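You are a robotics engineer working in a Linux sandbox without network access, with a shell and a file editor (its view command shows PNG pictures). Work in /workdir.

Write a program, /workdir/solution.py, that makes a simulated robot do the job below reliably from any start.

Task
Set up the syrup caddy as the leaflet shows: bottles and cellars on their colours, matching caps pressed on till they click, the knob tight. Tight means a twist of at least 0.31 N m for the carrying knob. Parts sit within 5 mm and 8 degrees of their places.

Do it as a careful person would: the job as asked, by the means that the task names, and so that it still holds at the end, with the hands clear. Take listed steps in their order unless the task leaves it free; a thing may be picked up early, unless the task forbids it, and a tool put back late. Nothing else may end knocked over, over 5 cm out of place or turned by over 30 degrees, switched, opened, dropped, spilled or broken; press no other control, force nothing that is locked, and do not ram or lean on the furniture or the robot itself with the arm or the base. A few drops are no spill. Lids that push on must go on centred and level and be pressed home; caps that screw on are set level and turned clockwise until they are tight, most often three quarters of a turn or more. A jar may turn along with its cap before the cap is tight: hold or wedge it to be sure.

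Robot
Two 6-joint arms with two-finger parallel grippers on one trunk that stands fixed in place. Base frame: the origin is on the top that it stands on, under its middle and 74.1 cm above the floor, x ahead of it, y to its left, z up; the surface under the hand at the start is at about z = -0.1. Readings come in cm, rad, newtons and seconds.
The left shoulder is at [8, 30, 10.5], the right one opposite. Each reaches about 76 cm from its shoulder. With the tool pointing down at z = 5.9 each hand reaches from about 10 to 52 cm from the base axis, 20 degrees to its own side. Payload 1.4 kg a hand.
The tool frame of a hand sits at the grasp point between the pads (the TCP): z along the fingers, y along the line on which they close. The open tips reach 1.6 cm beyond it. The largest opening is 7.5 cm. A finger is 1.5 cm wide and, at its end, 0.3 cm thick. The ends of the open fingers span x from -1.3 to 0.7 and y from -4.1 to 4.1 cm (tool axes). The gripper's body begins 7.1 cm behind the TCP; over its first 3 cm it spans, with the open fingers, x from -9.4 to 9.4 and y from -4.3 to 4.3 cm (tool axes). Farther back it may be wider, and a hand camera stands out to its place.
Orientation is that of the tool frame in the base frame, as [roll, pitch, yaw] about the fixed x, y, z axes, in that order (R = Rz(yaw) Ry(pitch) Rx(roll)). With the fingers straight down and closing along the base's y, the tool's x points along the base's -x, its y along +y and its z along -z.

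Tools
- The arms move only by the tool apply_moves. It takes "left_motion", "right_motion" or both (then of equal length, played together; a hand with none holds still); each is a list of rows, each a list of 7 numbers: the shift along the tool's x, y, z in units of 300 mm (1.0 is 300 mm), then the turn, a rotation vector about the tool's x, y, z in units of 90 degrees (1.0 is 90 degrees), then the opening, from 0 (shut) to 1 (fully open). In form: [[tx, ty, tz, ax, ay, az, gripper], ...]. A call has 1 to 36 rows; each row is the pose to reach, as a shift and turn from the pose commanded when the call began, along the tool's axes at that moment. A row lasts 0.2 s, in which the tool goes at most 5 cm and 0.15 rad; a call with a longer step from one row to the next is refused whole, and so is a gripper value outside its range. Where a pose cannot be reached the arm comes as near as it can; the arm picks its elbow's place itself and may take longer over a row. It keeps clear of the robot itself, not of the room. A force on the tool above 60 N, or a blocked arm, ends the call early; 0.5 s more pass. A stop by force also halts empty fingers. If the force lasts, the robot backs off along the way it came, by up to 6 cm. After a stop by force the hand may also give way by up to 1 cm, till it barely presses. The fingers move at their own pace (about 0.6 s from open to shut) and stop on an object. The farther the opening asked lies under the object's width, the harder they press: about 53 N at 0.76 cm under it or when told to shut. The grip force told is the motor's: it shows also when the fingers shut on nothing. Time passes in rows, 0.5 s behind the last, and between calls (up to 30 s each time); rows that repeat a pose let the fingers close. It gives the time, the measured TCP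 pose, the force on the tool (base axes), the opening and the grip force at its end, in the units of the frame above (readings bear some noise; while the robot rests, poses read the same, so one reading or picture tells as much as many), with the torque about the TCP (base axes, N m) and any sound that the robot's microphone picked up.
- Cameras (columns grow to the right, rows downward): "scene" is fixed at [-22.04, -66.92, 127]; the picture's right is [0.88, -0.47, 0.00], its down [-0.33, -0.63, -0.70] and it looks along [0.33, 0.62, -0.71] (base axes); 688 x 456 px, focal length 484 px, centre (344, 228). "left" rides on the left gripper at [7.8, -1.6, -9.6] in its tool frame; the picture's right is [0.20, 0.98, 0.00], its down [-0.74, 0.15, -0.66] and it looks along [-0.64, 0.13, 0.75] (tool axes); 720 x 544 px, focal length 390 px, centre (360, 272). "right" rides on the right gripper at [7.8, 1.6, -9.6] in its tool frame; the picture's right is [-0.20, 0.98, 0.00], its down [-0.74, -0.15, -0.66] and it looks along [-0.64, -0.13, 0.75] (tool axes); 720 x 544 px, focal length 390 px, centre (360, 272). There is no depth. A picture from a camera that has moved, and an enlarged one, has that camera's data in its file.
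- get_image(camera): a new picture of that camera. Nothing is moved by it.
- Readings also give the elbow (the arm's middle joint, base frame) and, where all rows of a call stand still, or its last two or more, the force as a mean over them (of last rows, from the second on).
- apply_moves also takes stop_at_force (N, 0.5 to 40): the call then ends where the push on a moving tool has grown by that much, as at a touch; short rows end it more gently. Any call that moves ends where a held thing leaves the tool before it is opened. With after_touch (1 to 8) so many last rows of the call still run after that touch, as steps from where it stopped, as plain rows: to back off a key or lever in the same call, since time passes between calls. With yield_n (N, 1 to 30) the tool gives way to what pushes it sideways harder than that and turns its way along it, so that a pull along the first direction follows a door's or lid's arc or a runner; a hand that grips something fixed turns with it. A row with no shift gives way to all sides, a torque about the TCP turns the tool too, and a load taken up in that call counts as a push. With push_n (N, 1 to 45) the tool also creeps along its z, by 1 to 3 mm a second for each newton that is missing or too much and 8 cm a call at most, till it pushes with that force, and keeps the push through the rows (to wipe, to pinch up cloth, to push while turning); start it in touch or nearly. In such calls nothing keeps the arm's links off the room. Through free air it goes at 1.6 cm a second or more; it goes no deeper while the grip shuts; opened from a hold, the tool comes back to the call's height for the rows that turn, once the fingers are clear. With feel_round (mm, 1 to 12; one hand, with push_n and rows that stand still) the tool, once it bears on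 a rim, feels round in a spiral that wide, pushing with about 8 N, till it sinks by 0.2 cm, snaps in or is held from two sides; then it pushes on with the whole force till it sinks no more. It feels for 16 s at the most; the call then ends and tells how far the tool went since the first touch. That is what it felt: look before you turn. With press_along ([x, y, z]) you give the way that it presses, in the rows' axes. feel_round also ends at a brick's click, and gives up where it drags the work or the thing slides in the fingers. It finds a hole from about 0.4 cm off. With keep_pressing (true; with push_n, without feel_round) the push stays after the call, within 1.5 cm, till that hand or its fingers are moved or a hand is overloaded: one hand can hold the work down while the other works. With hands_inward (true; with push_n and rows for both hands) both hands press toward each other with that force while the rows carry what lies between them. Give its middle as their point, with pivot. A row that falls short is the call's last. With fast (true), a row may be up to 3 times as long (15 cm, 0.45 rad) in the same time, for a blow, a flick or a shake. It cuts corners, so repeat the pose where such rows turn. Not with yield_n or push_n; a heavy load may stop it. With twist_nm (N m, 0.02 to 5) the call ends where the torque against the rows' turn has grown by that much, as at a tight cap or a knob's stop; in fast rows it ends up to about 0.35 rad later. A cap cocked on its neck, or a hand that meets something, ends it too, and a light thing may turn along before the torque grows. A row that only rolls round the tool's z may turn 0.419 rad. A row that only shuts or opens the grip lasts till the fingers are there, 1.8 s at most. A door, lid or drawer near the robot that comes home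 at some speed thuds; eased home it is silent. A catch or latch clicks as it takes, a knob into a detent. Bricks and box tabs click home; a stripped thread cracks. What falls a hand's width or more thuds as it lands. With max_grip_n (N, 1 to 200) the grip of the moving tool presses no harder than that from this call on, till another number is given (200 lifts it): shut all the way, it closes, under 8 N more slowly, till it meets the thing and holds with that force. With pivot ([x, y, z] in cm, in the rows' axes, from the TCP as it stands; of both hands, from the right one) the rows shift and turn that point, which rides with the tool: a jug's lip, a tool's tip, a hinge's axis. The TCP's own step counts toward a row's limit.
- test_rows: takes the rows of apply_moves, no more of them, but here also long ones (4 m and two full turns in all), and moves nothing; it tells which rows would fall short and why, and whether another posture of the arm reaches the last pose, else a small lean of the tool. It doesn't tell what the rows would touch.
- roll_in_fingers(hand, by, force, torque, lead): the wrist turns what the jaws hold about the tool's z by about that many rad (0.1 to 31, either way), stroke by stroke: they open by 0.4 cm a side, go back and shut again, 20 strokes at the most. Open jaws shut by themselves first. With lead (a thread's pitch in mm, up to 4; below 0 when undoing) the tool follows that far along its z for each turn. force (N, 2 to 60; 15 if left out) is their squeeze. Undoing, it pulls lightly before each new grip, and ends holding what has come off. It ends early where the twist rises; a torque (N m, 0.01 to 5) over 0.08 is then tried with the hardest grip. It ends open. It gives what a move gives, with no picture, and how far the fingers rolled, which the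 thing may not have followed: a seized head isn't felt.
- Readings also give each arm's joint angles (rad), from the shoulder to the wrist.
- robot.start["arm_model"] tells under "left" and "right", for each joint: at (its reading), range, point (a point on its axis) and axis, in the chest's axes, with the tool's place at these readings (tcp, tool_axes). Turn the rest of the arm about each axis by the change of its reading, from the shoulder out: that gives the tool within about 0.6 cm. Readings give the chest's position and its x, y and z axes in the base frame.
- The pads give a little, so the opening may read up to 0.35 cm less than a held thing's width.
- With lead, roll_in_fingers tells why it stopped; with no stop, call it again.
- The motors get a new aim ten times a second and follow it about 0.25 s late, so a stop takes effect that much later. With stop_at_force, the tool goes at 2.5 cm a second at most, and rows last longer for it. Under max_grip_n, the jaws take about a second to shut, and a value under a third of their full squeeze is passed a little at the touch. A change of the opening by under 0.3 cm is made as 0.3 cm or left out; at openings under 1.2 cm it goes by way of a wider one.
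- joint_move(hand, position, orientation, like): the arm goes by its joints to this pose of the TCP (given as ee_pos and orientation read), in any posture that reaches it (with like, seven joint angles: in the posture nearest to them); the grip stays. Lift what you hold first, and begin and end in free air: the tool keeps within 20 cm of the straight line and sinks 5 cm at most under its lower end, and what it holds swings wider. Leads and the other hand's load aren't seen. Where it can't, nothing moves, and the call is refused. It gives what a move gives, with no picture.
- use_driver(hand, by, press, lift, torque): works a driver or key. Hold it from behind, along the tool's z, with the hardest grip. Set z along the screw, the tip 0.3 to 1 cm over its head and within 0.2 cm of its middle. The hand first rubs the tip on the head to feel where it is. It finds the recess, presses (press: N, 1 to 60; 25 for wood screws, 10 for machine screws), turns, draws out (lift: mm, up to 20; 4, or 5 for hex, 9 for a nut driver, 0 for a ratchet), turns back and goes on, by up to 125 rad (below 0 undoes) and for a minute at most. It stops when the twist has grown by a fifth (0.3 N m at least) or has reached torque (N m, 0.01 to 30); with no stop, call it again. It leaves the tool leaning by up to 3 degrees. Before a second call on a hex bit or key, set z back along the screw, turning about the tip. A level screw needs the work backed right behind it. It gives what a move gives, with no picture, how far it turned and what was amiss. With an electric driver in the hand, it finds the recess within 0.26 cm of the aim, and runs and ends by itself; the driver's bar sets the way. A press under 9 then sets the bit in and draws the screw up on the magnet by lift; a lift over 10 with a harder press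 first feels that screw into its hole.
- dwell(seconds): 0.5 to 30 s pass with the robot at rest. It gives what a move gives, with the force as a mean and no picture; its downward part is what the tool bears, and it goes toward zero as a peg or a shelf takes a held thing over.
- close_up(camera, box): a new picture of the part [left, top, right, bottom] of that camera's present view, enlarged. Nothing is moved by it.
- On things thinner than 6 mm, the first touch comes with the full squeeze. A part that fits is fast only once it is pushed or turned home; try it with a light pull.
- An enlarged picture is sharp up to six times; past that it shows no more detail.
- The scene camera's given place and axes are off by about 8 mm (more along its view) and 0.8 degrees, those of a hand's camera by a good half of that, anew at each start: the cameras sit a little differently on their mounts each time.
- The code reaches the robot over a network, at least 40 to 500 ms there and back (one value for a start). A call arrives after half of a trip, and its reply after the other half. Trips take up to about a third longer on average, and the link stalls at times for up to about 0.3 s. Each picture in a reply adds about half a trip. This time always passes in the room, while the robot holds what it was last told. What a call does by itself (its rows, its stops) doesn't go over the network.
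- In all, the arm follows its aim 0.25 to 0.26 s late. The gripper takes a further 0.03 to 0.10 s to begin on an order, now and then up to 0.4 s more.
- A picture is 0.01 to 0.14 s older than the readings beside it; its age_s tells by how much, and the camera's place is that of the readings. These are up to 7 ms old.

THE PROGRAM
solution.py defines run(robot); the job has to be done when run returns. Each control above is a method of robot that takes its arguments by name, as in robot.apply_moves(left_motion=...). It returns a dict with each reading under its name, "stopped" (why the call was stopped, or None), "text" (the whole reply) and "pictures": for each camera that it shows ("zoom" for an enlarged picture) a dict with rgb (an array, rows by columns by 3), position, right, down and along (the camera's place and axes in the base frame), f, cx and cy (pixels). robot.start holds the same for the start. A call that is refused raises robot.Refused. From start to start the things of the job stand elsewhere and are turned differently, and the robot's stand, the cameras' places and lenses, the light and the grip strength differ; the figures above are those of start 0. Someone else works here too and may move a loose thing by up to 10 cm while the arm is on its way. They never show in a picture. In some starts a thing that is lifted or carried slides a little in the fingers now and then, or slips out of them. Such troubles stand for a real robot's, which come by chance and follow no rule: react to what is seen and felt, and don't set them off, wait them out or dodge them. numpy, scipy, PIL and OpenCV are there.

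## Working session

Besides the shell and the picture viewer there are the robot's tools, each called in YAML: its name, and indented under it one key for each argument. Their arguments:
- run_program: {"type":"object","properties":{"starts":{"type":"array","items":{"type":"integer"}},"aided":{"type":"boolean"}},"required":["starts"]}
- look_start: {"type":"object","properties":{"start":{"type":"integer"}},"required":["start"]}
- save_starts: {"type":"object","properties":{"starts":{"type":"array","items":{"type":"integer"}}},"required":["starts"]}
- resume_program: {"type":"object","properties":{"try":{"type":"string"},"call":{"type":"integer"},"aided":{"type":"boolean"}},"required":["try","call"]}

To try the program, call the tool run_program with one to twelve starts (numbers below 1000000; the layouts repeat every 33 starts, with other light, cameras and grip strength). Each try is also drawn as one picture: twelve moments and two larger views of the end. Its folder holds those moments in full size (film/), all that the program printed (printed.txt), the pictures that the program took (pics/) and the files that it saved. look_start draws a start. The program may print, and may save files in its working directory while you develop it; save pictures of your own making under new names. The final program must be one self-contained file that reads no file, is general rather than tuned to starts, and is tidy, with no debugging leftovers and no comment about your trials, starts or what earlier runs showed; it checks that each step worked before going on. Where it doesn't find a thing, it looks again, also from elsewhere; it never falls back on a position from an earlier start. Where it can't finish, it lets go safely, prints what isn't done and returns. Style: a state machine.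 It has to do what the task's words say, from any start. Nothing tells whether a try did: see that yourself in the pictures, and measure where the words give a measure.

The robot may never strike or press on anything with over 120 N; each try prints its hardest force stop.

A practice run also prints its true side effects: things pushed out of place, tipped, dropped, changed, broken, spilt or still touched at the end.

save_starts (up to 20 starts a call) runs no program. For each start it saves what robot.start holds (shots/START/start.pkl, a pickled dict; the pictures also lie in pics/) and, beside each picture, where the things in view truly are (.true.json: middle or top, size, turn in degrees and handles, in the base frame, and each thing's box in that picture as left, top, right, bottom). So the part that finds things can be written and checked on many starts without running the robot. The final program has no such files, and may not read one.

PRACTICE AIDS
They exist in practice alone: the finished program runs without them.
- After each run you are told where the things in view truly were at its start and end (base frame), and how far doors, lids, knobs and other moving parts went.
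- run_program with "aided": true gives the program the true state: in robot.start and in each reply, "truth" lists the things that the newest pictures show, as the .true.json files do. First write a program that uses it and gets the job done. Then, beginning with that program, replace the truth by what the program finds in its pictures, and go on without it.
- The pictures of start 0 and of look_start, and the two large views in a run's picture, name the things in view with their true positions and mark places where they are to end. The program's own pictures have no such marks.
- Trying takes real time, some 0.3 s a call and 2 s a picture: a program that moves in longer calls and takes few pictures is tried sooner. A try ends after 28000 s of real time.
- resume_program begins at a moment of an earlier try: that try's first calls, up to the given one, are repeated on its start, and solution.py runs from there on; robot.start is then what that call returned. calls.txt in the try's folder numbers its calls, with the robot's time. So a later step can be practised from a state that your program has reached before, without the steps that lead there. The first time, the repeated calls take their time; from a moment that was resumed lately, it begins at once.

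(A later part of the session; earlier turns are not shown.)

```bash
cd /workdir/dev; cat p4*.py p5*.py
```

```text
from p3_calib import *  # DEV


# --------------------------------------------------------------- the scene

class Thing:
    """One part of the caddy. Its landmark is None while it is held or not found."""

    def __init__(self, name, shape, rest=TRAY_FLOOR, unevenness=(0.03, 0.15)):
        self.name, self.shape, self.rest, self.unevenness = name, shape, rest, unevenness
        self.rim = TRAY_RIMS[not name.endswith(("cap", "bottle", "cellar"))]
        self.parts = [self]                         # the things that it is made of
        self.mark, self.held = None, False
        self.last_seen = None                       # where it was when it got lost
        self.placed, self.fastened = False, False   # on the caddy; screwed tight or clicked home there

    @property
    def pose(self):
        return self.mark.pose

    def rests_at(self, pose, shifted, turned, unevenness=None):
        """From now on it is expected at the pose, give or take so many cm and degrees on the level."""
        height, lean = unevenness or self.unevenness
        self.mark = Landmark(pose, level_spread(pose, (shifted, shifted, height), (lean, lean, turned)))
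        self.held = False

    def toppled(self):
        return lean_of(self.pose) > 45 * DEG

    def lying(self, lean=90):
        """Its pose when it has toppled so far, with its middle over the origin."""
        T = turn(0, lean * DEG) @ shift(*-self.shape.middle)
        return shift(z=-apply(T, self.shape.corners)[:, 2].min()) @ T

    def lose(self, pose):
        self.mark, self.held, self.placed, self.last_seen = None, False, False, pose


def make_things():
    """The caddy's base, its plate and the other parts, the easiest to tell apart first."""
    return ([Thing("caddy", caddy_shape(), BASE_HEIGHT, (0.02, 0.05)),
             Thing("guide plate", plate_shape(), TRAY_RIBS, (0.25, 2.0))]
            + [Thing(colour + " cap", cap_shape(colour)) for colour in PAINT]
            + [Thing(colour + " bottle", bottle_shape(colour)) for colour in PAINT]
            + [Thing("knob", knob_shape()), Thing("sign", sign_shape(), unevenness=(0.05, 2.0)),
               Thing("short spacer", spacer_shape(SHORT_SPACER)), Thing("long spacer", spacer_shape(LONG_SPACER)),
               Thing("black cellar", cellar_shape()), Thing("white cellar", cellar_shape())])


class Chart:
    """What several shots show on level planes over the table."""

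    STEP, CORNER, SIZE = 0.17, np.array([8.0, -66.0]), (330, 750)

    def __init__(self, shots):
        self.shots, self.maps = [(shot, shot.view.free(shot.own_hand())) for shot in shots], {}
        self.xy = np.moveaxis(np.indices(self.SIZE), 0, -1) * self.STEP + self.CORNER

    def blur(self, image, cm):
        return cv2.GaussianBlur(image, (0, 0), cm / self.STEP)

    def ring_response(self, image, r):
        """How well the image's edges run round each point at this radius."""
        dy, dx = np.gradient(self.blur(image, 0.7 * self.STEP), axis=(0, 1))
        power = (dx * dx + dy * dy).sum(-1) + (1.5 + 0.007 * image.sum(-1)) ** 2
        offset = np.arange(-int(r / self.STEP) - 2, int(r / self.STEP) + 3)
        place = offset[None] + 1j * offset[:, None]
        ring = np.exp(-(np.abs(place) - r / self.STEP) ** 2 / 0.8)
        ring = ring / ring.sum() * np.exp(2j * np.angle(place))
        return (cv2.filter2D((dx * dx - dy * dy).sum(-1) / power, -1, ring.real)
                + cv2.filter2D(2 * (dx * dy).sum(-1) / power, -1, ring.imag))

    def response(self, image, paint, r):
        if paint in PAINT:
            return has_paint(image, *PAINT[paint]).astype(np.float32)
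        if paint:
            grey = image.mean(-1)
            return np.clip(3 * (grey - self.blur(grey, 0.6)) / (grey + 30), 0, 1)
        return self.ring_response(image, r)

    def clue_map(self, clue):
        if clue not in self.maps:
            paint, r, z = clue
            total, weights = np.zeros((2,) + self.SIZE, np.float32)
            for shot, free in self.shots:
                camera = shot.camera()
                xy = self.xy + r * unit(camera[:2, 3] - self.xy) if paint and r else self.xy
                unturn = inverse(camera)
                points = xy @ unturn[:3, :2].T + unturn[:3, 2] * z + unturn[:3, 3]
                uv = shot.view.project(points).astype(np.float32)
                pixel = (points * points).sum(-1) / (shot.view.f * max(camera[2, 3] - z, 1.0))
                weight = cv2.remap(free, uv, None, cv2.INTER_LINEAR) * np.minimum(0.15 / pixel, 1) ** 2
                if weight.max() < 0.1:
                    continue
                part = ndimage.find_objects((weight > 0.03).astype(int))[0]
                image = shot.view.sample(uv[part])
                if min(image.shape[:2]) > 8:
                    total[part] += weight[part] * cv2.dilate(self.response(image, paint, r), np.ones((3, 3)))
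                    weights[part] += weight[part]
            mean = total / (weights + 0.15)
            if paint:
                mean = self.blur(mean ** 2, 0.2) - self.blur(mean ** 2, 2.0) if r else self.blur(mean ** 2, 0.7)
            self.maps[clue] = mean
        return self.maps[clue]

    def candidates(self, clues, symmetry, z, taken=(), count=8):
        """The most likely poses of a thing with these clues that stands at this height, outside the taken circles."""
        best, heading = np.full(self.SIZE, -1.0, np.float32), np.zeros(self.SIZE)
        for yaw in np.arange(0, max(symmetry, 0.01), 3 * DEG):
            score = 0
            for (paint, r, height), at in clues:
                row, column = apply(turn(2, yaw), at)[:2] / self.STEP
                score += cv2.warpAffine(self.clue_map((paint, r, round(z + height, 2))),
                                        np.array([[1, 0, -column], [0, 1, -row]]), self.SIZE[::-1])
            heading[score > best], best = yaw, np.maximum(best, score)
        poses = []
        for centre, radius in taken:
            best[np.linalg.norm(self.xy - centre, axis=-1) < radius] = -1
        for _ in range(count):
            k = np.unravel_index(best.argmax(), self.SIZE)
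            if best[k] > 0.12 * len(clues):
                poses.append(shift(*self.xy[k], z) @ turn(2, heading[k]))
            best[np.linalg.norm(self.xy - self.xy[k], axis=-1) < 1.5] = -1
        return poses


class Scene:
    """The things on the table, kept up to date from the shots."""

    GOOD = 0.55     # the share of a shape's edges that has to show

    def __init__(self, start):
        self.calibration = Calibration(start)
        things = make_things()
        self.things = {thing.name: thing for thing in things}
        self.caddy, self.plate = things[:2]
        self.caddy.placed, self.caddy.rim = True, None
        self.adrift = False     # the caddy, with all on it, is not where it was

    def resting(self):
        return [thing for thing in self.things.values() if thing.mark]

    def missing(self):
        return [thing for thing in self.things.values() if not thing.mark and not thing.held]

    def assembly(self):
        return [thing for thing in self.resting() if thing.placed]

    def whole(self):
        """The caddy and all on it, as one thing."""
        shape = Group([(thing.shape, inverse(self.caddy.pose) @ thing.pose) for thing in self.assembly()])
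        whole = Thing("caddy", shape, BASE_HEIGHT, self.caddy.unevenness)
        whole.parts = self.assembly()
        return whole

    def blockers(self, shot, skip=(), extra=()):
        unturn = inverse(shot.camera())
        return [shot.own_hand(), *extra] + [(thing.shape, unturn @ thing.pose, 0.12)
                                            for thing in self.resting() if thing not in skip]

    def unhidden(self, eye, points):
        """Which points are not behind any thing; points within a thing count as its own."""
        clear = np.ones(len(points), bool)
        for thing in self.resting():
            local = apply(inverse(thing.pose), np.vstack([points, eye]))
            clear &= ~thing.shape.hides(local[-1], local[:-1], 0.0) | (thing.shape.distance(local[:-1]) < 0.05)
        return clear

    def match(self, shot, thing, pose, covariance, reach, extra=()):
        """Fit a thing near a pose (in the table's frame); None if too little of it can show there."""
        view, shape = shot.view, thing.shape
        level, pose = inverse(pose) @ shift(*pose[:3, 3]), inverse(shot.camera()) @ pose
        distance = np.linalg.norm(apply(pose, shape.middle))
        if distance > 55 or not view.inside(view.project(apply(pose, shape.corners))).any():
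            return None
        blockers = self.blockers(shot, thing.parts, extra)
        if len(view.outline(shape, pose, blockers)) < 30:
            return None
        step = max(2.0 * distance / view.f, reach / 8)
        yaw = min(3 * np.sqrt(covariance[5, 5]), 0.2) if shape.symmetry else 0
        offsets = level @ grid(step, reach, reach, yaw=yaw, lever=shape.high[:2].max()) @ inverse(level)
        fit = view.locate(shape, pose, blockers, covariance, offsets, step)
        return fit if fit.seen >= 25 else None

    def follow(self, shot, extra=()):
        """Find the caddy and all on it as one body, so that its hidden parts keep up when it has slid; then each."""
        old, whole = self.caddy.pose, self.whole()
        stayed = self.match(shot, whole, old, spread(0.03, 0.1), 0.0, extra)
        slid = self.match(shot, whole, old, spread((0.6, 0.6, 0.05), (0.15, 0.15, 3)), 1.2, extra)
        trace("follow", *[f and (f.seen, round(float(f.quality), 2), to_vector(inverse(old) @ shot.camera() @ f.pose) / np.r_[1, 1, 1, DEG, DEG, DEG]) for f in (stayed, slid)])  # DEV
        if stayed and slid and slid.seen > 100 and slid.quality > max(0.5, stayed.quality):
            motion = upright(shot.camera() @ slid.pose, 0) @ inverse(upright(old, 0))
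            if np.linalg.norm(apply(motion @ old - old, whole.shape.corners), axis=1).max() > 0.3:
                trace("SLID")  # DEV
                self.unsettle(motion=motion)
        return self.observe(shot, self.assembly(), extra)

    def observe(self, shot, things=None, extra=()):
        """Find known things in a shot and learn from them; gives the fits of those that should show."""
        fits, accepted = {}, {}
        for thing in self.resting() if things is None else things:
            doubt = self.calibration.doubt(shot, thing.mark)
            reach = np.clip(2.5 * np.sqrt(doubt[0, 0] + doubt[1, 1]) + 0.2, 0.35, 1.5)
            fit = self.match(shot, thing, thing.pose, doubt + spread((0.15, 0.15, 0.02), 0.15), reach, extra)
            if fit is None:
                continue
            fits[thing] = fit
            if fit.quality > self.GOOD:
                expected = inverse(shot.camera()) @ thing.pose
                moved = np.linalg.norm((inverse(expected) @ fit.pose)[:2, 3]) > 0.2
                if moved and self.calibration.surprise(fit, expected, doubt) > 30:
                    trace("renewed", thing.name, (inverse(expected) @ fit.pose)[:3, 3], fit.quality)  # DEV
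                    if fit.quality < 0.7 or fit.seen < 50:
                        continue
                    thing.rests_at(thing.pose, 0.5, 3)
                accepted[thing.mark] = fit
        self.calibration.add(shot, accepted)
        return fits

    def review(self, fits, wanted=None):
        """Give up the places of things that should show in a shot and do not; True if all is as it was."""
        lost = [thing for thing, fit in fits.items() if not thing.placed
                and (fit.quality < 0.45 if thing is wanted else fit.quality < 0.3 and fit.seen > 60)]
        for thing in lost:
            thing.lose(thing.pose)
        members = [fit for thing, fit in fits.items() if thing.placed]
        seen = sum(fit.seen for fit in members)
        self.adrift |= seen > 120 and sum(fit.seen * fit.quality for fit in members) < 0.4 * seen
        trace("review", [(t.name, f.seen, round(float(f.quality), 2)) for t, f in fits.items() if f.quality < 0.6], seen, seen and sum(fit.seen * fit.quality for fit in members) / seen)  # DEV
        return not self.adrift and not lost

    def support(self, thing, pose, shots):
        """How well the shots bear out that the thing is at about this pose, and the pose they give."""
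        height, lean = thing.unevenness
        covariance = level_spread(pose, (0.5, 0.5, height + 0.15), (lean + 0.5, lean + 0.5, 3))
        fits = [(shot, self.match(shot, thing, pose, covariance, 0.6)) for shot in shots]
        fits = [(shot.camera() @ fit.pose, fit) for shot, fit in fits if fit]
        weights = np.array([fit.seen * fit.quality ** 3 for _, fit in fits])
        if weights.sum() < 1:
            return 0.0, pose
        mean = weights @ np.array([to_vector(inverse(pose) @ place) for place, _ in fits]) / weights.sum()
        score = weights.sum() / (sum(fit.seen * fit.quality ** 2 for _, fit in fits) + 10)
        if any(clue[0] in PAINT for clue, _ in thing.shape.clues):
            paint = np.concatenate([fit.paint for _, fit in fits])
            score *= min(1.0, 2.5 * paint.sum() / (len(paint) + 8))
        return score, pose @ from_vector(mean)

    def find(self, thing, chart):
        """Search the chart for a thing; gives its pose or None."""
        taken = [(other.pose[:2, 3], other.shape.high[:2].min() + min(thing.shape.high[1], 1.0))
                 for other in self.resting() if other not in thing.parts]
        shots = [shot for shot, _ in chart.shots]
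        results = [(0.0, None, 0.0)]
        for z in dict.fromkeys([thing.rest] if thing.last_seen is None else [thing.rest, TRAY_FLOOR, 0.0]):
            for pose in chart.candidates(thing.shape.clues, thing.shape.symmetry, z, taken):
                if results[-1][0] < 0.72:
                    results.append((*self.support(thing, pose, shots), z))
        trace("find", thing.name, [(round(float(r[0]), 2), r[1][:2, 3].round(1).tolist()) for r in results[1:]])  # DEV
        score, pose, z = max(results, key=lambda result: result[0])
        if score < self.GOOD:
            return None
        pose = upright(pose, z)
        on_its_head = 180 in thing.shape.leans and self.support(thing, pose @ thing.lying(180), shots)[0] > score
        return None if on_its_head else pose

    def find_toppled(self, thing, shots, centre, radius):
        """Search the last shots for a part that lies within this radius of a point."""
        tiles = [(x, y) for x, y in itertools.product(range(-24, 25, 8), repeat=2) if np.hypot(x, y) < radius]
        fits, results = [], []
        for shot, tile, yaw, lean in itertools.product(shots[-3:], tiles, range(0, 360, 15), thing.shape.leans):
            pose = shift(*np.add(centre, tile), TRAY_FLOOR) @ turn(2, yaw * DEG) @ thing.lying(lean)
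            fit = self.match(shot, thing, pose, level_spread(pose, (9, 9, 0.4), (4, 4, 8)), 4.0)
            if fit:
                fits.append((fit.quality * fit.seen / (fit.seen + 20), shot.camera() @ fit.pose))
        for _, pose in sorted(fits, key=lambda fit: -fit[0])[:15]:
            results.append(self.support(thing, self.support(thing, pose, shots)[1], shots))
        trace("toppled", thing.name, [(round(float(s), 2), p[:3, 3].round(1).tolist(), p[:3, 2].round(1).tolist()) for s, p in sorted(results, key=lambda r: -r[0])[:6]])  # DEV
        score, pose = max(results, key=lambda result: result[0], default=(0.0, None))
        if score > self.GOOD:
            thing.rests_at(self.read_sign(thing, pose, shots) if thing.name == "sign" else pose, 0.4, 4, (0.4, 4))
            for shot in shots:
                self.observe(shot, [thing])

    def read_sign(self, sign, pose, shots):
        """The pose of the lying sign, or that pose end for end: the one that has light gaps between the words."""
        middle, lightness = shift(*sign.shape.middle), np.zeros(2)
        ways = middle @ turn(1, np.array([0, np.pi])) @ inverse(middle)
        for shot in shots:
            fit = self.match(shot, sign, pose, spread(0.3, 3), 0.5)
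            if fit and fit.quality > self.GOOD:
                gaps = apply(fit.pose @ ways, WORD_GAPS)
                shown = np.all([shot.view.visible(points, self.blockers(shot)) for points in gaps], 0)
                lightness += shot.view.sample(shot.view.project(gaps)).mean(2) @ shown
                trace("reads", lightness)  # DEV
        return pose @ ways[lightness.argmax()]

    def sight_caddy(self, shot):
        """Find the bare caddy in one shot, however poorly the arm is known, and learn from it."""
        caddy, view, camera = self.caddy, shot.view, shot.camera()
        best = Fit(None)
        for pose in Chart([shot]).candidates(caddy.shape.clues, 2 * np.pi, BASE_HEIGHT, count=3):
            fit = Fit(inverse(camera) @ pose)
            for reach in (22, 12, 5):
                fit = view.fit(caddy.shape, fit.pose, [shot.own_hand()], spread(3, 8), reach=reach)
            best = fit if fit.seen >= 100 and fit.quality > best.quality else best
        trace("sight caddy", best.quality, best.seen)  # DEV
        if best.quality < 0.65 or lean_of(camera @ best.pose) > 15 * DEG:
            return False
        if not caddy.mark or self.calibration.surprise(best, inverse(camera) @ caddy.pose,
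                                                       self.calibration.doubt(shot, caddy.mark)) > 30:
            trace("new caddy mark", (camera @ best.pose)[:3, 3])  # DEV
            caddy.rests_at(upright(camera @ best.pose, BASE_HEIGHT), 5, 15)
        self.calibration.add(shot, {caddy.mark: best})
        return True

    def find_assembly(self, shots):
        """Search the shots for the caddy with all that is on it."""
        pose = self.find(self.whole(), Chart(shots))
        self.adrift = pose is None
        if not self.adrift:
            trace("assembly", pose[:2, 3], yaw_of(pose) / DEG, true_of("caddy"))  # DEV
            self.unsettle(0.4, 3.0, pose @ inverse(upright(self.caddy.pose, BASE_HEIGHT)))
            for shot in shots:
                self.observe(shot, self.assembly())

    def find_load(self, shot, thing, pose):
        """Fit a held thing that was at this pose in the tool frame; it may have slid or swung between the pads."""
        view, expected = shot.view, inverse(shot.model.eye()) @ pose
        firm = self.match(shot, thing, shot.camera() @ expected, spread(0.1, (0.7, 0.7, 1.5)), 0.4)
        if firm is None:
            return None
        pad = inverse(pose) @ shift(*PAD)
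        loose = adjoint(pad) @ spread((0.6, 0.1, 0.8), (0.7, 8.0, 1.5)) @ adjoint(pad).T
        offsets = pad @ grid(0.15, x=1.2, z=1.5, pitch=16 * DEG, lever=thing.shape.reach) @ inverse(pad)
        slid = view.locate(thing.shape, expected, self.blockers(shot), loose, offsets, 0.15)
        trace("in hand", *[(f.seen, round(float(f.quality), 2), to_vector(inverse(expected @ pad) @ f.pose @ pad) / np.r_[1, 1, 1, DEG, DEG, DEG]) for f in (firm, slid)], true_of(thing.name))  # DEV
        return slid if slid.seen > 0.6 * firm.seen and slid.quality > max(firm.quality + 0.08, self.GOOD) else firm

    def brightness(self, thing, shots):
        """How light the near side of a cellar looks."""
        levels = []
        for shot in shots:
            camera = shot.camera()
            bearing = np.arctan2(*(camera[:2, 3] - thing.pose[:2, 3])[::-1])
            side = [(1.55 * np.cos(bearing + a), 1.55 * np.sin(bearing + a), z)
                    for a in (-0.6, -0.3, 0, 0.3, 0.6) for z in (1.5, 2.5, 3.5, 4.5)]
            points = apply(inverse(camera), thing.pose[:3, 3] + side)
            points = points[shot.view.visible(points, self.blockers(shot, [thing]))]
            if len(points):
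                levels.extend(shot.view.sample(shot.view.project(points)[None])[0].mean(1))
        return np.median(levels) if levels else np.nan

    def search_table(self, things, shots):
        """Search the shots for things that are not known, and learn from those that are found."""
        chart, found = Chart(shots), []
        for thing in things:
            pose = self.find(thing, chart)
            if pose is not None:
                thing.rests_at(pose, 0.4, 3, None if thing.last_seen is None else (0.3, thing.unevenness[1] + 0.5))
                found.append(thing)
        dark, light = self.things["black cellar"], self.things["white cellar"]
        if (dark in found or light in found) and all(cellar.mark and not cellar.placed for cellar in (dark, light)):
            if self.brightness(dark, shots) > self.brightness(light, shots):
                dark.mark, light.mark = light.mark, dark.mark
            trace("cellars", [self.brightness(t, shots) for t in (dark, light) if t.mark])  # DEV
        for shot in shots:
            self.observe(shot, found)

    def unsettle(self, shifted=0.12, turned=1.0, motion=np.eye(4)):
        """The caddy was touched: it and all on it may have moved a little, or by this motion."""
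        for thing in self.assembly():
            thing.rests_at(motion @ thing.pose, shifted, turned, None if thing is self.caddy else (0.05, 0.5))
from p4_scene import *  # DEV


# ---------------------------------------------------------------- the arms

class Trouble(Exception):
    """A step did not work; the job looks at the table again and goes on from what it finds."""


class Moved(Trouble):
    """Something is no longer where it was seen."""


class Arm:
    """Moves one arm by its joint angles, and knows what it holds."""

    ROW_UNITS = np.r_[[30.0] * 3, [np.pi / 2] * 3]
    STIFFNESS = np.array([80.0, 80.0, 80.0, 10.0, 10.0, 10.0])  # N m per rad
    MOST_LAG = 0.37                                             # a joint that trails its aim by more is blocked
    SIDESTEP = np.array([0.6, 0, 0, 0, 0.8, 0.8]) * DEG         # takes up the friction of the level joints

    def __init__(self, robot, hand, model):
        self.robot, self.hand, self.model, self.chain = robot, hand, model, model.chain
        self.reply = robot.start
        self.aim, self.astray = self.joints(), True     # the joint angles commanded; whether they are only a guess
        self.opening = FULL_OPENING
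        self.load, self.load_pose = None, None          # the thing in the fingers, and its pose in the tool frame
        self.news = ""                                  # all that the robot has told since the last part was taken

    def joints(self):
        return self.chain.solve(read_pose(self.reply, self.hand))

    def lag(self):
        return self.aim - self.joints()

    def tool(self):
        return self.model.tool(self.joints(), self.lag())

    def width(self):
        return self.reply[self.hand + "_gripper_width"]

    def force(self): return np.array(self.reply[self.hand + "_force"])  # DEV
    def twist(self):
        """The torque (N m) with which a clockwise turn about the vertical is resisted."""
        return self.reply[self.hand + "_ft_torque"][2]

    def clicked(self):
        return "snap" in self.news or "click" in self.news

    def dropped(self):
        return "left the tool" in self.news

    def shoot(self):
        picture = self.robot.get_image(camera=self.hand)["pictures"][self.hand]
        keep(self, picture)  # DEV
        return Shot(picture, self.model, self.aim, self.width())

    def play(self, path, **options):
        """Command these joint angles, a row each; gives the reason if the robot ended the motion early."""
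        path = self.chain.within(path, 0.003)
        while len(path):
            moves = to_vector(inverse(self.chain.forward(self.aim)) @ self.chain.forward(path[:36]))
            count = np.argmax(np.r_[np.linalg.norm(moves[:, 3:], axis=1) > 2.7, True])
            rows = np.c_[moves[:count] / self.ROW_UNITS, np.full(count, self.opening / FULL_OPENING)]
            self.reply = self.robot.apply_moves(**{self.hand + "_motion": rows.tolist()}, **options)
            heard(self)  # DEV
            self.news += self.reply["text"]
            if self.reply["stopped"] or "out of reach" in self.reply["text"]:
                self.aim, self.astray = self.joints(), True
                return self.reply["stopped"] or "the %s arm fell short" % self.hand
            self.aim, path = path[count - 1], path[count:]
        return None

    def rows(self, nodes, pace):
        """Rows from the present aim through the nodes, at most pace cm a row, easing in and out."""
        nodes = np.vstack([self.aim, nodes])
        at = np.linspace(0, len(nodes) - 1, 8 * len(nodes) - 7)
        dense = np.array([np.interp(at, np.arange(len(nodes)), joint) for joint in nodes.T]).T
        poses = self.chain.forward(dense)
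        moves = to_vector(inverse(poses[:-1]) @ poses[1:])
        length = np.maximum(np.linalg.norm(moves[:, :3], axis=1), 30 * np.linalg.norm(moves[:, 3:], axis=1)) + 1e-6
        gone = np.cumsum(length) - length / 2
        pace = np.minimum(np.repeat(np.broadcast_to(pace, len(nodes) - 1), 8), 4.0)
        rows = np.r_[0, np.cumsum(length / np.minimum(pace, np.sqrt(0.1 + 2 * np.minimum(gone, length.sum() - gone))))]
        ticks = np.linspace(0, rows[-1], int(rows[-1]) + 2)[1:]
        return np.array([np.interp(ticks, rows, joint) for joint in dense.T]).T

    def move(self, nodes, pace):
        stop = self.play(self.rows(nodes, pace))
        if stop:
            raise Trouble(stop)

    def line(self, T, start, end):
        """The joint angles along a vertical line, from so far above T to so far above it."""
        return self.model.joints_for(shift(z=np.linspace(start, end, int(abs(end - start)) + 2)) @ T)

    def pressing(self, path, force):
        """The aims at which the soft joints follow the path while the pads press down with this force.

        Near the arm's foot they press a little outwards too, which keeps the aim clear of it."""
        nudged = np.asarray(path)[:, None] + np.vstack([np.zeros(6), 1e-4 * np.eye(6)])
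        x, y, z = np.moveaxis(apply(self.chain.forward(nudged), PAD) - self.chain.foot, -1, 0)
        metres = (np.hypot(x, y) * np.interp(np.hypot(x, y)[:, :1], (11, 19), (0.2, 0)) - z) / 100
        return path + force * (metres[:, 1:] - metres[:, :1]) / 1e-4 / self.STIFFNESS

    def restate_aim(self):
        """After a stop the robot's aim is not known exactly: give it anew, in free air."""
        q = self.chain.within(self.joints(), 0.03)
        T = self.chain.forward(q)
        self.reply = self.robot.joint_move(hand=self.hand, position=T[:3, 3].tolist(),
                                           orientation=Rotation.from_matrix(T[:3, :3]).as_euler("xyz").tolist(),
                                           like=self.reply[self.hand + "_joint angles"])
        heard(self)  # DEV
        self.aim, self.astray = q, False

    def miss(self, T, point):
        return apply(self.tool(), point) - apply(T, point)

    def settle(self, T, point, tolerance, tries=5):
        """Come down to T, always the same way, till the point on the tool is where it should be on the level."""
        path, lag = self.line(T, 0.7, 0), np.zeros(6)
        for k in range(tries):
            miss = self.miss(T, point)
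            trace("   settle", miss, self.lag() / DEG)  # DEV
            if np.hypot(*miss[:2]) < tolerance and abs(miss[2]) < 0.2:
                break
            if k and np.linalg.norm(miss) > 1.2:
                raise Trouble("something is in the %s hand's way" % self.hand)
            lag += (np.clip(self.lag(), -0.1, 0.1) - lag) / max(k, 1)
            self.move(np.vstack([path[0] + self.SIDESTEP, path[-1]]) + lag, (0.7, 0.3))

    def open(self, opening):
        self.opening, self.load = min(opening, FULL_OPENING), None
        self.play([self.aim])

    def grip(self, width, force):
        self.opening = max(width - 1.0, 0.0)
        self.play([self.aim] * 3, max_grip_n=force)
```

```bash
cd /workdir/dev; cat p6*.py
```

```text
from p5_arm import *  # DEV


# ---------------------------------------------------------------- planning

class Step:
    """One part of the leaflet: its seat in the frame of the part that takes it, and how it gets there."""

    def __init__(self, name, mate, seat, gates, play, grips, slide=0.0, finish=None):
        self.name, self.mate, self.seat = name, mate, shift(*seat)
        # The heights over the seat at which it meets its mate, and at which it has only so much play.
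        self.mouth, self.gate, self.play = gates[0] - seat[2], gates[-1] - seat[2], play
        self.grips = grips      # height and width of each way to hold it, and the side if that matters
        self.slide = slide      # how far it may slide down the post by itself
        self.finish = finish    # how it is fastened on its seat: "screw" or "press"


POST = (POST_TOP, POST_SHOULDER)
SYRUPS = ("green", "blue", "red", "yellow")
STEPS = [
    Step("short spacer", "caddy", (0, 0, 0), POST, 0.06, [(1.6, 2.6), (2.1, 2.6)], slide=7.0),
    Step("guide plate", "caddy", (0, 0, SHORT_SPACER), POST, 0.04, [(2.0, 2.6)], slide=4.0),
    *[Step(colour + " cellar", "guide plate", (*SPOTS[colour], -SHORT_SPACER), [PLATE_THICKNESS], 0.12,
           [(4.9, 3.0), (6.6, 2.85)]) for colour in ("black", "white")],
    Step("long spacer", "caddy", (0, 0, SHORT_SPACER + PLATE_HUB), POST, 0.06, [(4.5, 2.6)], slide=2.0),
    Step("knob", "caddy", (0, 0, KNOB_SEAT), [POST_TOP], 0.06, [(2.7, 3.6)], finish="screw"),
    *[Step(colour + " bottle", "guide plate", (*SPOTS[colour], -SHORT_SPACER), [PLATE_THICKNESS, -0.1], 0.1,
           [(6.0, 4.6), (9.1, 2.95)]) for colour in SYRUPS],
    *[Step(colour + " cap", colour + " bottle", (0, 0, CAP_SEAT), [BOTTLE_HEIGHT], 0.08,
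           [(1.2, 3.8), (1.6, 3.8)], finish="press") for colour in SYRUPS],
    Step("sign", "caddy", (0, SLOT_Y, 0), [SLOT_TOP], 0.08, [(6.2, 0.4, 0), (6.9, 0.4, 0), (6.2, 6.0, 90)]),
]

HOVER = 1.0         # how far over its first gate a part is lined up
SLACK = 1.5         # how much wider than a part the fingers open
STROKE = 60 * DEG   # how far the knob is turned with one grip
SIGN_LEAN = 7 * DEG


def grip_pose(height, yaw, tilt, short):
    """The tool in the frame of a thing that it holds at this height, with the pads so far short of its axis."""
    return turn(2, yaw) @ shift(x=-short * np.sign(tilt), z=height) @ hand_turn(0, tilt) @ shift(*-PAD)


class Grasp:
    """How an arm takes a part and sets it in: the tool's poses in the part's frame and in its seat's."""

    def __init__(self, score, arm=None, width=None, taking=None, setting=None, clear=None, slide=None):
        self.score, self.arm, self.width, self.taking, self.setting = score, arm, width, taking, setting
        self.clear = clear      # the rise that takes the open fingers clear of the part
        self.slide = slide      # the height over the seat at which the fingers have to let go
        self.relay = None       # where the part is to be set down on the way, for another grasp


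def capsule(a, b, radius):
    """An obstacle round a stretch: the corners of its box, and a function for the distance from it."""
    return np.minimum(a, b) - radius, np.maximum(a, b) + radius, lambda points: from_stretch(points, a, b) - radius


def column(pose, radius, top):
    """The room round a pose where a thing may be. It counts as a narrow gap, so that an arm can get out of it."""
    def distance(points):
        away = np.maximum(np.linalg.norm(points[:, :2] - pose[:2, 3], axis=1) - radius, points[:, 2] - top)
        return np.maximum(away, 0.94 + 0.06 * away)

    return np.r_[pose[:2, 3] - radius, 0], np.r_[pose[:2, 3] + radius, top], distance


def outside(edges, points):
    """How far the points lie outside a convex outline on the table."""
    return (points[:, :2] @ edges[:, :2].T + edges[:, 2]).max(1)


def body(shape, pose):
    """A shape as an obstacle."""
    corners = apply(pose, shape.corners)
    return corners.min(0), corners.max(0), lambda points: shape.distance(apply(inverse(pose), points))


class Planner:
    """Finds postures and paths that keep clear of the things, the other arm and what stands round them."""

    FAR = 4.0       # clearances beyond this are all alike

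    def __init__(self, scene, arms, start):
        self.scene, self.arms = scene, arms
        self.random = np.random.default_rng(0)
        self.views = {arm: View(start["pictures"][arm.hand]) for arm in arms}
        # Until the table is surveyed the hands stay high and near: planes, with the allowed side positive.
        self.walls = np.array([(0, 0, 1, -16.5), (-1, 0, 0, 42), (0, -1, 0, 46), (0, 1, 0, 48)], float)
        self.footprints = collections.defaultdict(list)     # where things have stood, by the rim of their tray
        self.stands = collections.defaultdict(list)         # the poses in which round parts stood there
        self.trays, self.bare = {}, []                      # the trays' outlines; other points of the ground
        self.yard = None                                    # the outline round the arms' feet and all the things
        self.parked = {}                                    # the posture in which each arm waits
        self.barred = {arm: [] for arm in arms}             # postures at which an arm was stopped on its way
        self.failed = collections.defaultdict(list)         # for each step, the grasps that ran into trouble

    def fence(self):
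        """Keep to the room over the things: the leaflet stands behind them, and anything may lie beside them."""
        for thing in self.scene.resting():
            corners = apply(thing.pose, thing.shape.corners)
            strayed = not thing.placed and (thing.pose[2, 3] < TRAY_FLOOR / 2 or thing.toppled())
            rim = None if thing.placed or strayed else thing.rim
            self.footprints[rim].extend(corners[:, :2])
            if strayed:
                self.bare.append(np.r_[corners[:, :2].mean(0), corners[:, 2].min()])
            elif rim and not thing.shape.symmetry and not self.trays:
                self.stands[rim].append(upright(thing.pose, TRAY_FLOOR))
        everything = np.vstack(list(self.footprints.values()))
        behind = [np.r_[-x, -y, 0.36, 2.5 - offset] / 1.06 for x, y, offset in ConvexHull(everything).equations if x > 0.8]
        self.walls = np.array(behind + [(0, -1, 0, max(46, everything[:, 1].max() + 14)),
                                        (0, 1, 0, max(48, 16 - everything[:, 1].min()))])
        self.trays = {rim: ConvexHull(points).equations for rim, points in self.footprints.items() if rim}
        self.yard = ConvexHull(np.vstack([everything] + [arm.chain.foot[:2] for arm in self.arms])).equations

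    def ground(self, points):
        """How high the ground may be: a tray's floor among its things, its rim round them, cloths farther out."""
        if self.yard is None:
            return 0.0
        heights = [np.interp(outside(edges, points), (0.1, 0.7, 5, 12), (TRAY_FLOOR, rim, rim, 5))
                   for rim, edges in self.trays.items()]
        heights += [np.interp(np.hypot(*(points - spot).T[:2]), (5, 13), (spot[2], 5)) for spot in self.bare]
        return np.min(heights + [np.interp(outside(self.yard, points), (0, 7), (max(TRAY_RIMS), 5))], 0)

    def obstacles(self, ignore):
        """The walls, the ground and the things; a thing that is not where it was may be anywhere near there."""
        far = np.full(3, 999)
        found = [(-far, far, lambda points: (self.walls[:, :3] @ points.T + self.walls[:, 3:]).min(0)),
                 (-far, np.r_[far[:2], 3], lambda points: points[:, 2] - self.ground(points) + 0.6)]
        found += [body(thing.shape, thing.pose) for thing in self.scene.resting() if thing is not ignore]
        found += [column(thing.last_seen, 10 + thing.shape.high[0], thing.shape.high[2] + 1.5)
                  for thing in self.scene.missing() if thing.last_seen is not None]
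        return found + [column(thing.pose, 10 + thing.shape.high[0], thing.shape.high[2] + thing.pose[2, 3])
                        for thing in self.scene.assembly() if self.scene.adrift]

    def robot_parts(self, arm, parked):
        """The trunk, the arms' feet and the other arm, each with the berth that the robot gives it."""
        found = [capsule((0, 0, 0), (-20, 0, 50), 5.3), capsule((0, 0, 0), (0, 0, 0), 7.3)]
        for other in self.arms:
            foot = other.chain.foot
            found += [capsule(foot + (0, -9, 0.3), foot + (0, 9, 0.3), 5.1),
                      capsule(foot, foot + 9 * UP, 5.0 if other is arm else 7.0)]
            if other is not arm:
                *joints, tool = other.chain.frames(self.parked[other] if parked else other.aim)
                at = [frame[:3, 3] for frame in joints] + list(apply(tool, [(-3.5, 0, -6), (8.6, 0, -10.5)]))
                found += [capsule(at[0], at[1], 10.5), capsule(at[1], at[2], 10.0), capsule(at[2], at[3], 8.0),
                          capsule(at[3], at[5], 5.5), capsule(at[4], at[4], 11.0)]
        return found

    def hand(self, arm, opening, spacing):
        """Spheres (x, y, z, radius) in the tool frame that cover the hand with its motor, camera and load."""
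        skin = hand_shape(round(opening or max(arm.width(), arm.opening), 1)).skin(spacing)
        if arm.load and not opening:
            skin = np.vstack([skin, apply(arm.load_pose, arm.load.shape.skin(spacing))])
        camera = apply(arm.model.mount, (0, 0, -1.1))
        return np.vstack([np.linspace((-4.4, 0, -10, 2.9), (-4.4, 0, -17.5, 2.9), 4), np.r_[camera, 1.9],
                          np.linspace((-1.5, 0, -12, 1), np.r_[camera, 1], 6), np.c_[skin, np.zeros(len(skin))]])

    def gaps(self, frames, hand, obstacles):
        """The least gaps between the obstacles and the forearm and hand."""
        elbow, pitch, centre = (frame[:, :3, 3] for frame in frames[1:4])
        points = np.hstack([apply(frames[4], hand[:, :3]), np.linspace(pitch, elbow, 6, False, axis=1),
                            np.linspace(centre, pitch, 2, False, axis=1)])
        radii, gaps = np.r_[hand[:, 3], np.full(8, 3.8)], np.full(len(points), self.FAR)
        planar = points.swapaxes(1, 2).copy()
        lows, highs = planar - (radii + self.FAR), planar + (radii + self.FAR)
        low, high = lows.min(2), highs.max(2)
        for lowest, highest, distance in obstacles:
            poses = np.flatnonzero(((low < highest) & (high > lowest)).all(1))
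            near = ((lows[poses] < highest[:, None]) & (highs[poses] > lowest[:, None])).all(1)
            if near.any():
                away = np.full(near.shape, np.inf)
                away[near] = distance(points[poses][near])
                gaps[poses] = np.minimum(gaps[poses], (away - radii).min(1))
        return gaps

    def own_gaps(self, arm, q, opening=None):
        """The least gaps to the robot itself, which goes by its readings."""
        frames, hand = arm.chain.frames(q), self.hand(arm, opening, 3.0)
        upper_arm = from_stretch(apply(frames[4], hand[:, :3]), frames[0][:, None, :3, 3], frames[1][:, None, :3, 3])
        return np.min([self.gaps(frames, hand, self.robot_parts(arm, parked=bool(opening))),
                       (upper_arm - hand[:, 3]).min(1) - 4.4]
                      + [0.25 * np.linalg.norm((q - barred) * JOINT_LEVERS, axis=1) for barred in self.barred[arm]], 0)

    def clearance(self, arm, q, opening=None, ignore=None):
        """The least gap round the arm at each of these joint angles.

        With an opening given, it is for a later time, when the hand is empty and the other arm is parked."""
        hand, obstacles = self.hand(arm, opening, 1.1), self.obstacles(ignore)
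        gaps = [np.minimum(self.gaps(arm.model.frames(batch), hand, obstacles), self.own_gaps(arm, batch, opening))
                for batch in np.array_split(np.reshape(q, (-1, 6)), np.size(q) // 900 + 1)]
        return np.concatenate(gaps).reshape(np.shape(q)[:-1])

    def rise(self, arm, height, pace=1.5):
        """Go straight up, as far as the joints and the robot's body allow; gives the reason if it was stopped."""
        path = arm.line(arm.model.tool(arm.aim), 0, height)
        path = path + arm.aim - path[0]
        room = np.c_[arm.model.room(path), self.own_gaps(arm, path) - 0.5]
        allowed = np.cumprod((room[1:] > np.minimum(room[0], 0)).all(1)).sum()
        return arm.play(arm.rows(path[:allowed + 1], pace))

    def route(self, arm, goal):
        """Joint angles from the arm's aim to the goal, and the clearance at each; None if there is no way."""
        nodes, checked = np.array([arm.aim, goal]), {}
        ends = self.clearance(arm, nodes)
        ends = np.minimum(0.8 * ends, ends - 0.1)

        def free(path, gaps, berth):
            away = np.linalg.norm((path[:, None] - nodes[:2]) * JOINT_LEVERS, axis=-1)
            return gaps >= np.minimum((ends + 0.02 * berth ** 2 * away).min(1), berth)

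        def climb(q, berth):
            for _ in range(10):
                steps = arm.chain.within(q + 3.0 * unit(self.random.normal(size=(40, 6))) / JOINT_LEVERS, 0.08)
                gaps = self.clearance(arm, steps)
                q = steps[np.where(free(steps, gaps - 0.2, berth), 9 + arm.chain.forward(steps)[:, 2, 3], gaps).argmax()]
                yield q

        vias = np.vstack([arm.line(arm.model.tool(q), 0, 19)[4::4] for q in nodes])
        for count, berth in ((40, 2.0), (160, 2.0), (400, 1.7), (800, 1.4), (900, 1.0)):
            vias = arm.chain.within(vias, 0.08)
            nodes = np.vstack([nodes, vias[free(vias, self.clearance(arm, vias), berth)]])
            lengths = np.linalg.norm((nodes[:, None] - nodes) * JOINT_LEVERS, axis=-1)
            costs = 3 + lengths + lengths ** 2 * len(nodes) / 2000   # among many nodes, short legs are the safer bet
            for leg, result in checked.items():
                costs[leg] *= free(*result, berth).all()
            while len(checked) < 15 + count / 3:
                before = dijkstra(costs, indices=0, return_predecessors=True)[1]
                order = [1]
                while before[order[0]] >= 0:
                    order.insert(0, before[order[0]])
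                legs = list(zip(order, order[1:]))
                if not legs:
                    break
                leg = max(set(legs) - set(checked), key=lambda leg: lengths[leg], default=None)
                if leg is None:
                    return [np.concatenate(part) for part in zip(*[checked[leg] for leg in legs])]
                path = np.linspace(*nodes[list(leg)], int(lengths[leg] / 1.5) + 2)[1:]
                checked[leg] = path, self.clearance(arm, path)
                costs[leg] *= free(*checked[leg], berth).all()
            postures = arm.aim + self.random.uniform(-0.5, 1.5, (count, 1)).clip(0, 1) * (goal - arm.aim)
            nudges = shift(*self.random.normal((0, 0, 6), 6, (count, 3)).T * self.random.uniform(0.3, 1.3, count))
            vias = arm.chain.solve(nudges @ arm.chain.forward(postures)) + self.random.normal(0, 0.04, (count, 6))
            vias = np.vstack([vias, *climb(arm.aim, berth - 0.3), *climb(goal, berth - 0.3)])
        return None

    def try_travel(self, arm, goal):
        """Go to the goal if there is a way. An arm that is stopped backs off, and shuns that posture from then on."""
        start, route = arm.aim, self.route(arm, goal)
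        if not route:
            return False
        path, gaps = route
        stop = arm.play(arm.rows(path, np.clip(1.3 * ndimage.minimum_filter1d(gaps, 3), 1.0, 4.0)))
        if stop and not (arm.load and arm.dropped()):
            self.barred[arm].append(arm.aim)
            gone = np.linalg.norm((path - arm.aim) * JOINT_LEVERS, axis=1).argmin()
            arm.play(arm.rows(np.vstack([start, path[:gone]])[:-6:-1], 1.0))
        if stop:
            raise Trouble(stop)
        return True

    def travel(self, arm, goal):
        if not self.try_travel(arm, goal):
            raise Trouble("there is no free way for the %s arm" % arm.hand)

    def park(self, arm):
        """Draw the arm back and swing it out of the other one's way."""
        outward = np.sign(arm.chain.foot[1]) * np.linspace(50, -20, 8) * DEG
        poses = shift(*arm.chain.foot) @ turn(2, outward) @ shift(19, 0, 23) @ hand_turn(0, 25 * DEG)
        postures = arm.chain.solve(poses)
        self.parked[arm] = postures[np.minimum(self.clearance(arm, postures), 2.5).argmax()]
        if np.abs(self.parked[arm] - arm.aim).max() > 0.1:
            self.travel(arm, self.parked[arm])
        if arm.astray:
            arm.restate_aim()

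    def sight(self, arm, cameras, points, distance):
        """How well each camera pose shows each point, as far as the hand leaves the view free."""
        view, local = self.views[arm], apply(inverse(cameras), points)
        free = view.free((hand_shape(round(arm.width(), 1)), inverse(arm.model.eye()), 0.4))
        uv = np.clip(view.project(local), 0, view.size - 1).astype(int)
        shown = free[uv[..., 1], uv[..., 0]] * view.inside(uv, 15)
        away = np.linalg.norm(local, axis=-1)
        steep = (cameras[:, None, 2, 3] - points[:, 2]) / away
        return shown * np.minimum(distance / away, 1) ** 2 * np.clip(steep / 0.7, 0, 1) ** 2

    def look(self, arm, points, weights, distance, earlier=()):
        """Take a shot of as much of the points as can be, from another side than the earlier shots."""
        postures = self.random.uniform((-1.9, -1.2, 0.5, 0.6, -1.0, -1.9), (1.9, 1.0, 2.6, 1.45, 1.0, 1.9), (90000, 6))
        tools = arm.chain.forward(postures + arm.model.errors[:6])
        within = ((tools[:, :, 3] @ self.walls.T).min(1) > 3.5) & (np.abs(tools[:, 2, 3] - 19) < 11)
        postures, cameras = postures[within], tools[within] @ arm.model.mount
        merit = 1 - 0.0012 * np.linalg.norm((postures - arm.aim) * JOINT_LEVERS, axis=1)
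        for shot in earlier:
            apart = (cameras - shot.camera()) ** 2
            merit *= 1 - 0.35 * (np.exp(-apart[:, :, 3].sum(1) / 200) + np.exp(-apart[:, :, :3].sum((1, 2)) / 2))
        some = points[self.random.choice(len(points), 24, p=weights / weights.sum())]
        order = np.argsort(-merit * self.sight(arm, cameras, some, distance).sum(1))[:300]
        order = order[(self.clearance(arm, postures[order]) > 2.2) & (arm.model.room(postures[order]) > 0.03)][:25]
        cameras = arm.model.tool(postures[order]) @ arm.model.eye()
        scores = [merit[k] * (sight * self.scene.unhidden(camera[:3, 3], points)) @ weights
                  for k, camera, sight in zip(order, cameras, self.sight(arm, cameras, points, distance))]
        for k in np.argsort(scores)[::-1][:3]:
            if scores[k] > 0 and self.try_travel(arm, postures[order[k]]):
                return arm.shoot()
        raise Trouble("the %s hand's camera cannot get a view" % arm.hand)

    def rate(self, arm, poses, heights, opening, thing):
        """How well the open hand can stand at each height over each pose."""
        q = arm.model.joints_for(shift(z=heights) @ poses[..., None, :, :])
        room = arm.model.room(q)
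        gaps, usable = np.full(room.shape, -9.0), room.min(-1) > 0.02
        if usable.any():
            gaps[usable] = self.clearance(arm, q[usable], opening, thing)
        return (np.interp(gaps, (-9, 0.2, 0.3, 0.7, 1.5), (-99, -10, -2, -0.4, 0)) + 3 * np.minimum(room - 0.12, 0)
                - 0.3 * np.abs(q[..., 4]) - 0.04 * np.abs(q[..., 5]))

    def firmness(self, arm, poses, opening):
        """How well the soft arm can press down at each pose, for which it has to aim far beyond it."""
        q, score = arm.model.joints_for(poses).reshape(-1, 6), 0
        for force in (20, 32, 45):
            aims = arm.pressing(q, force)
            spare = np.min([self.own_gaps(arm, aims, opening) / 20, arm.chain.room(aims) + 0.04,
                            arm.MOST_LAG - np.abs(aims - q).max(1)], 0)
            score += np.interp(spare, (0.0, 0.06), (-1.3, 0))
        return score.reshape(poses.shape[:-2])

    def screened(self, arm, poses, point):
        """How much the things on the caddy stand between the hand's camera, at each pose, and a point."""
        cameras = apply(poses, arm.model.mount[:3, 3])[..., None, :]
        sight = point + np.linspace(0.15, 0.8, 8)[:, None] * (cameras - point)
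        gaps = [thing.shape.distance(apply(inverse(thing.pose), sight)) for thing in self.scene.assembly()]
        return np.interp(np.min(gaps, (0, -1)), (0, 1.5), (0.8, 0))

    def grasp(self, step, thing, seat):
        """The best way to take a thing and set it on this seat."""
        best = Grasp(-99)
        tilts, short, rock = np.arange(-40, 54, 4) * DEG, 0.0, 0.0
        awkward = np.interp(tilts / DEG, (-40, -12, -4, 10, 52), (3.0, 1.5, 0.25, 0.0, 0.75))
        if thing.toppled():     # a flat part is taken with the very tips; a round one rocks upright by itself
            tilts = np.outer((-1, 1), np.arange(-27, 29, 5) * DEG + (lean_of(thing.pose) + lean_of(seat)) / 2).ravel()
            short, awkward = max(1.0 - thing.shape.high[1], 0), 0 * tilts
            rock = np.sign(tilts) * 10 * DEG * seat[2, 2] * (not thing.shape.symmetry)
        symmetry = 2 * np.pi if thing.placed else thing.shape.symmetry
        for (rank, (height, width, *side)), arm in itertools.product(enumerate(step.grips), self.arms):
            if best.score > -0.5 * rank:
                break
            yaws = (side[0] + np.array([0, 180]) if side else np.arange(0, 360, 7.5)) * DEG
            grips = grip_pose(height, yaws, tilts[:, None], short)
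            sets = grip_pose(height, yaws, (tilts - rock)[:, None], short)
            clear = thing.shape.high[2] - height + 2.0
            heights = np.linspace(0, step.mouth + HOVER, int(step.mouth / 1.5) + 3)
            taking = self.rate(arm, thing.pose @ grips, np.linspace(0, clear, 4), width + SLACK, thing).min(-1)
            if taking.max() < max(best.score, -9):
                continue
            setting = self.rate(arm, seat @ sets, heights, width + SLACK, thing)
            setting = np.minimum.accumulate(setting[..., ::-1], -1)[..., ::-1] - 0.08 * heights
            setting = setting[..., heights <= step.slide]
            slides, setting = heights[setting.argmax(-1)], setting.max(-1)
            if step.finish == "screw":
                setting = np.min([np.roll(setting, k, 1) for k in range(round(STROKE / yaws[1]) + 1)], 0)
            if step.finish == "press":
                setting += self.firmness(arm, seat @ grips, width) * (1.0 if thing.placed else 0.3)
            if step.seat[:2, 3].any() and not thing.placed:
                lined_up = shift(z=heights[-1]) @ seat
                setting -= self.screened(arm, lined_up @ grips, apply(lined_up, thing.shape.middle))
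            for failed in self.failed[step.name]:
                taking -= 0.7 * (failed.arm is arm) * np.exp(-((grips - failed.taking) ** 2).sum((2, 3)) / 0.4)
                setting -= 0.7 * (failed.arm is arm) * np.exp(-((grips - failed.setting) ** 2).sum((2, 3)) / 0.4)
            scores = taking[:, :, None] + setting[:, None, :] - awkward[:, None, None] - 0.5 * rank
            if symmetry:
                scores -= 99 * (np.abs(wrap(yaws[:, None] - yaws, symmetry)) > 0.01)
            t, a, b = np.unravel_index(scores.argmax(), scores.shape)
            if scores[t, a, b] > best.score:
                best = Grasp(scores[t, a, b], arm, width, grips[t, a], sets[t, b], clear, slides[t, b])
                best.note = '%s rank %d score %.2f tilt %d take %.2f set %.2f slide %.1f' % (arm.hand, rank, best.score, round(tilts[t] / DEG), taking[t, a], setting[t, b], slides[t, b])  # DEV
        return best

    def fits(self, thing, pose):
        """Whether a part has room at this pose, on its tray's floor or on the bare table well away from the trays."""
        corners = apply(pose, thing.shape.skin(1.1))
        away = {rim: outside(edges, corners) for rim, edges in self.trays.items()}
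        level = away[thing.rim].max() < 0.3 if corners[:, 2].min() > TRAY_FLOOR / 2 else np.min([*away.values()]) > 6
        return level and all(other.shape.distance(apply(inverse(other.pose), corners)).min() > 1.2
                             for other in self.scene.resting() if other is not thing)

    def free_spots(self, thing):
        """Places to stand a part: where others stood on its tray, and on the table in front of the caddy."""
        table = np.array(list(itertools.product(np.arange(17, 45, 3), np.arange(-40, 41, 4), [0.0])))
        away = np.min([outside(edges, table) for edges in self.trays.values()], 0)
        merit = np.minimum(away, 12) - 0.4 * np.linalg.norm(table - self.scene.caddy.pose[:3, 3] + (15, 0, 0), axis=1)
        spots = [shift(*table[k]) for k in np.argsort(-merit) if outside(self.yard, table[[k]]) < 0]
        spots = list(itertools.islice((spot for spot in spots if self.fits(thing, spot)), 4))
        self.bare += [spot[:3, 3] for spot in spots]
        return [pose for pose in self.stands[thing.rim] if self.fits(thing, pose)] + spots

    def relay(self, step, thing, spot):
        """The best way to take a thing and set it down at this pose."""
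        if not self.fits(thing, spot):
            return Grasp(-99)
        grips = step.grips[-1:] if thing.shape.symmetry else step.grips
        if thing.toppled():
            grips = grips[:1] + [(height, *grips[0][1:]) for height in np.arange(grips[0][0] - 1.5, 1.4, -1.5)]
        grasp = self.grasp(Step(step.name, None, (0, 0, 0), [1.0], 0.0, grips), thing, spot)
        grasp.relay = spot
        return grasp

    def ways(self, thing):
        """The poses by which a part may go on, None being its seat. A round one that has toppled is first stood up."""
        flat, toppled = bool(thing.shape.symmetry), thing.toppled()
        if flat or not toppled:
            yield [None]
        if thing.placed or flat and not toppled:
            return
        spots, turns = self.free_spots(thing), turn(2, np.arange(0, 180 if flat else 1, 22.5) * DEG)
        for spot, turned in itertools.product(spots, turns):
            yield [spot @ turned] if toppled else [spot, None]
        for spot, yaw, turned in itertools.product(spots if toppled else [], (270, 225, 315, 180, 0), turns[::2]):
            yield [spot @ turn(2, yaw * DEG) @ thing.lying(), spot @ turned]

    def plan(self, step, thing):
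        """The first grasp of a good way for a part."""
        seat = thing.pose if thing.placed else self.scene.things[step.mate].pose @ step.seat
        best, mark = Grasp(-7), thing.mark
        for stops in self.ways(thing):
            grasps = []
            for stop in stops:
                grasps.append(self.grasp(step, thing, seat) if stop is None else self.relay(step, thing, stop))
                grasps[0].score = min(grasps[0].score, grasps[-1].score - 1.5 * (len(stops) - 1))
                if stop is None or grasps[0].score < best.score:
                    break
                thing.rests_at(stop, 0.1, 1)
            best, thing.mark = max(best, grasps[0], key=lambda grasp: grasp.score), mark
            if best.score > -3:
                break
        if not best.arm:
            raise Trouble("no hand can take the %s to its place" % thing.name)
        return best
```

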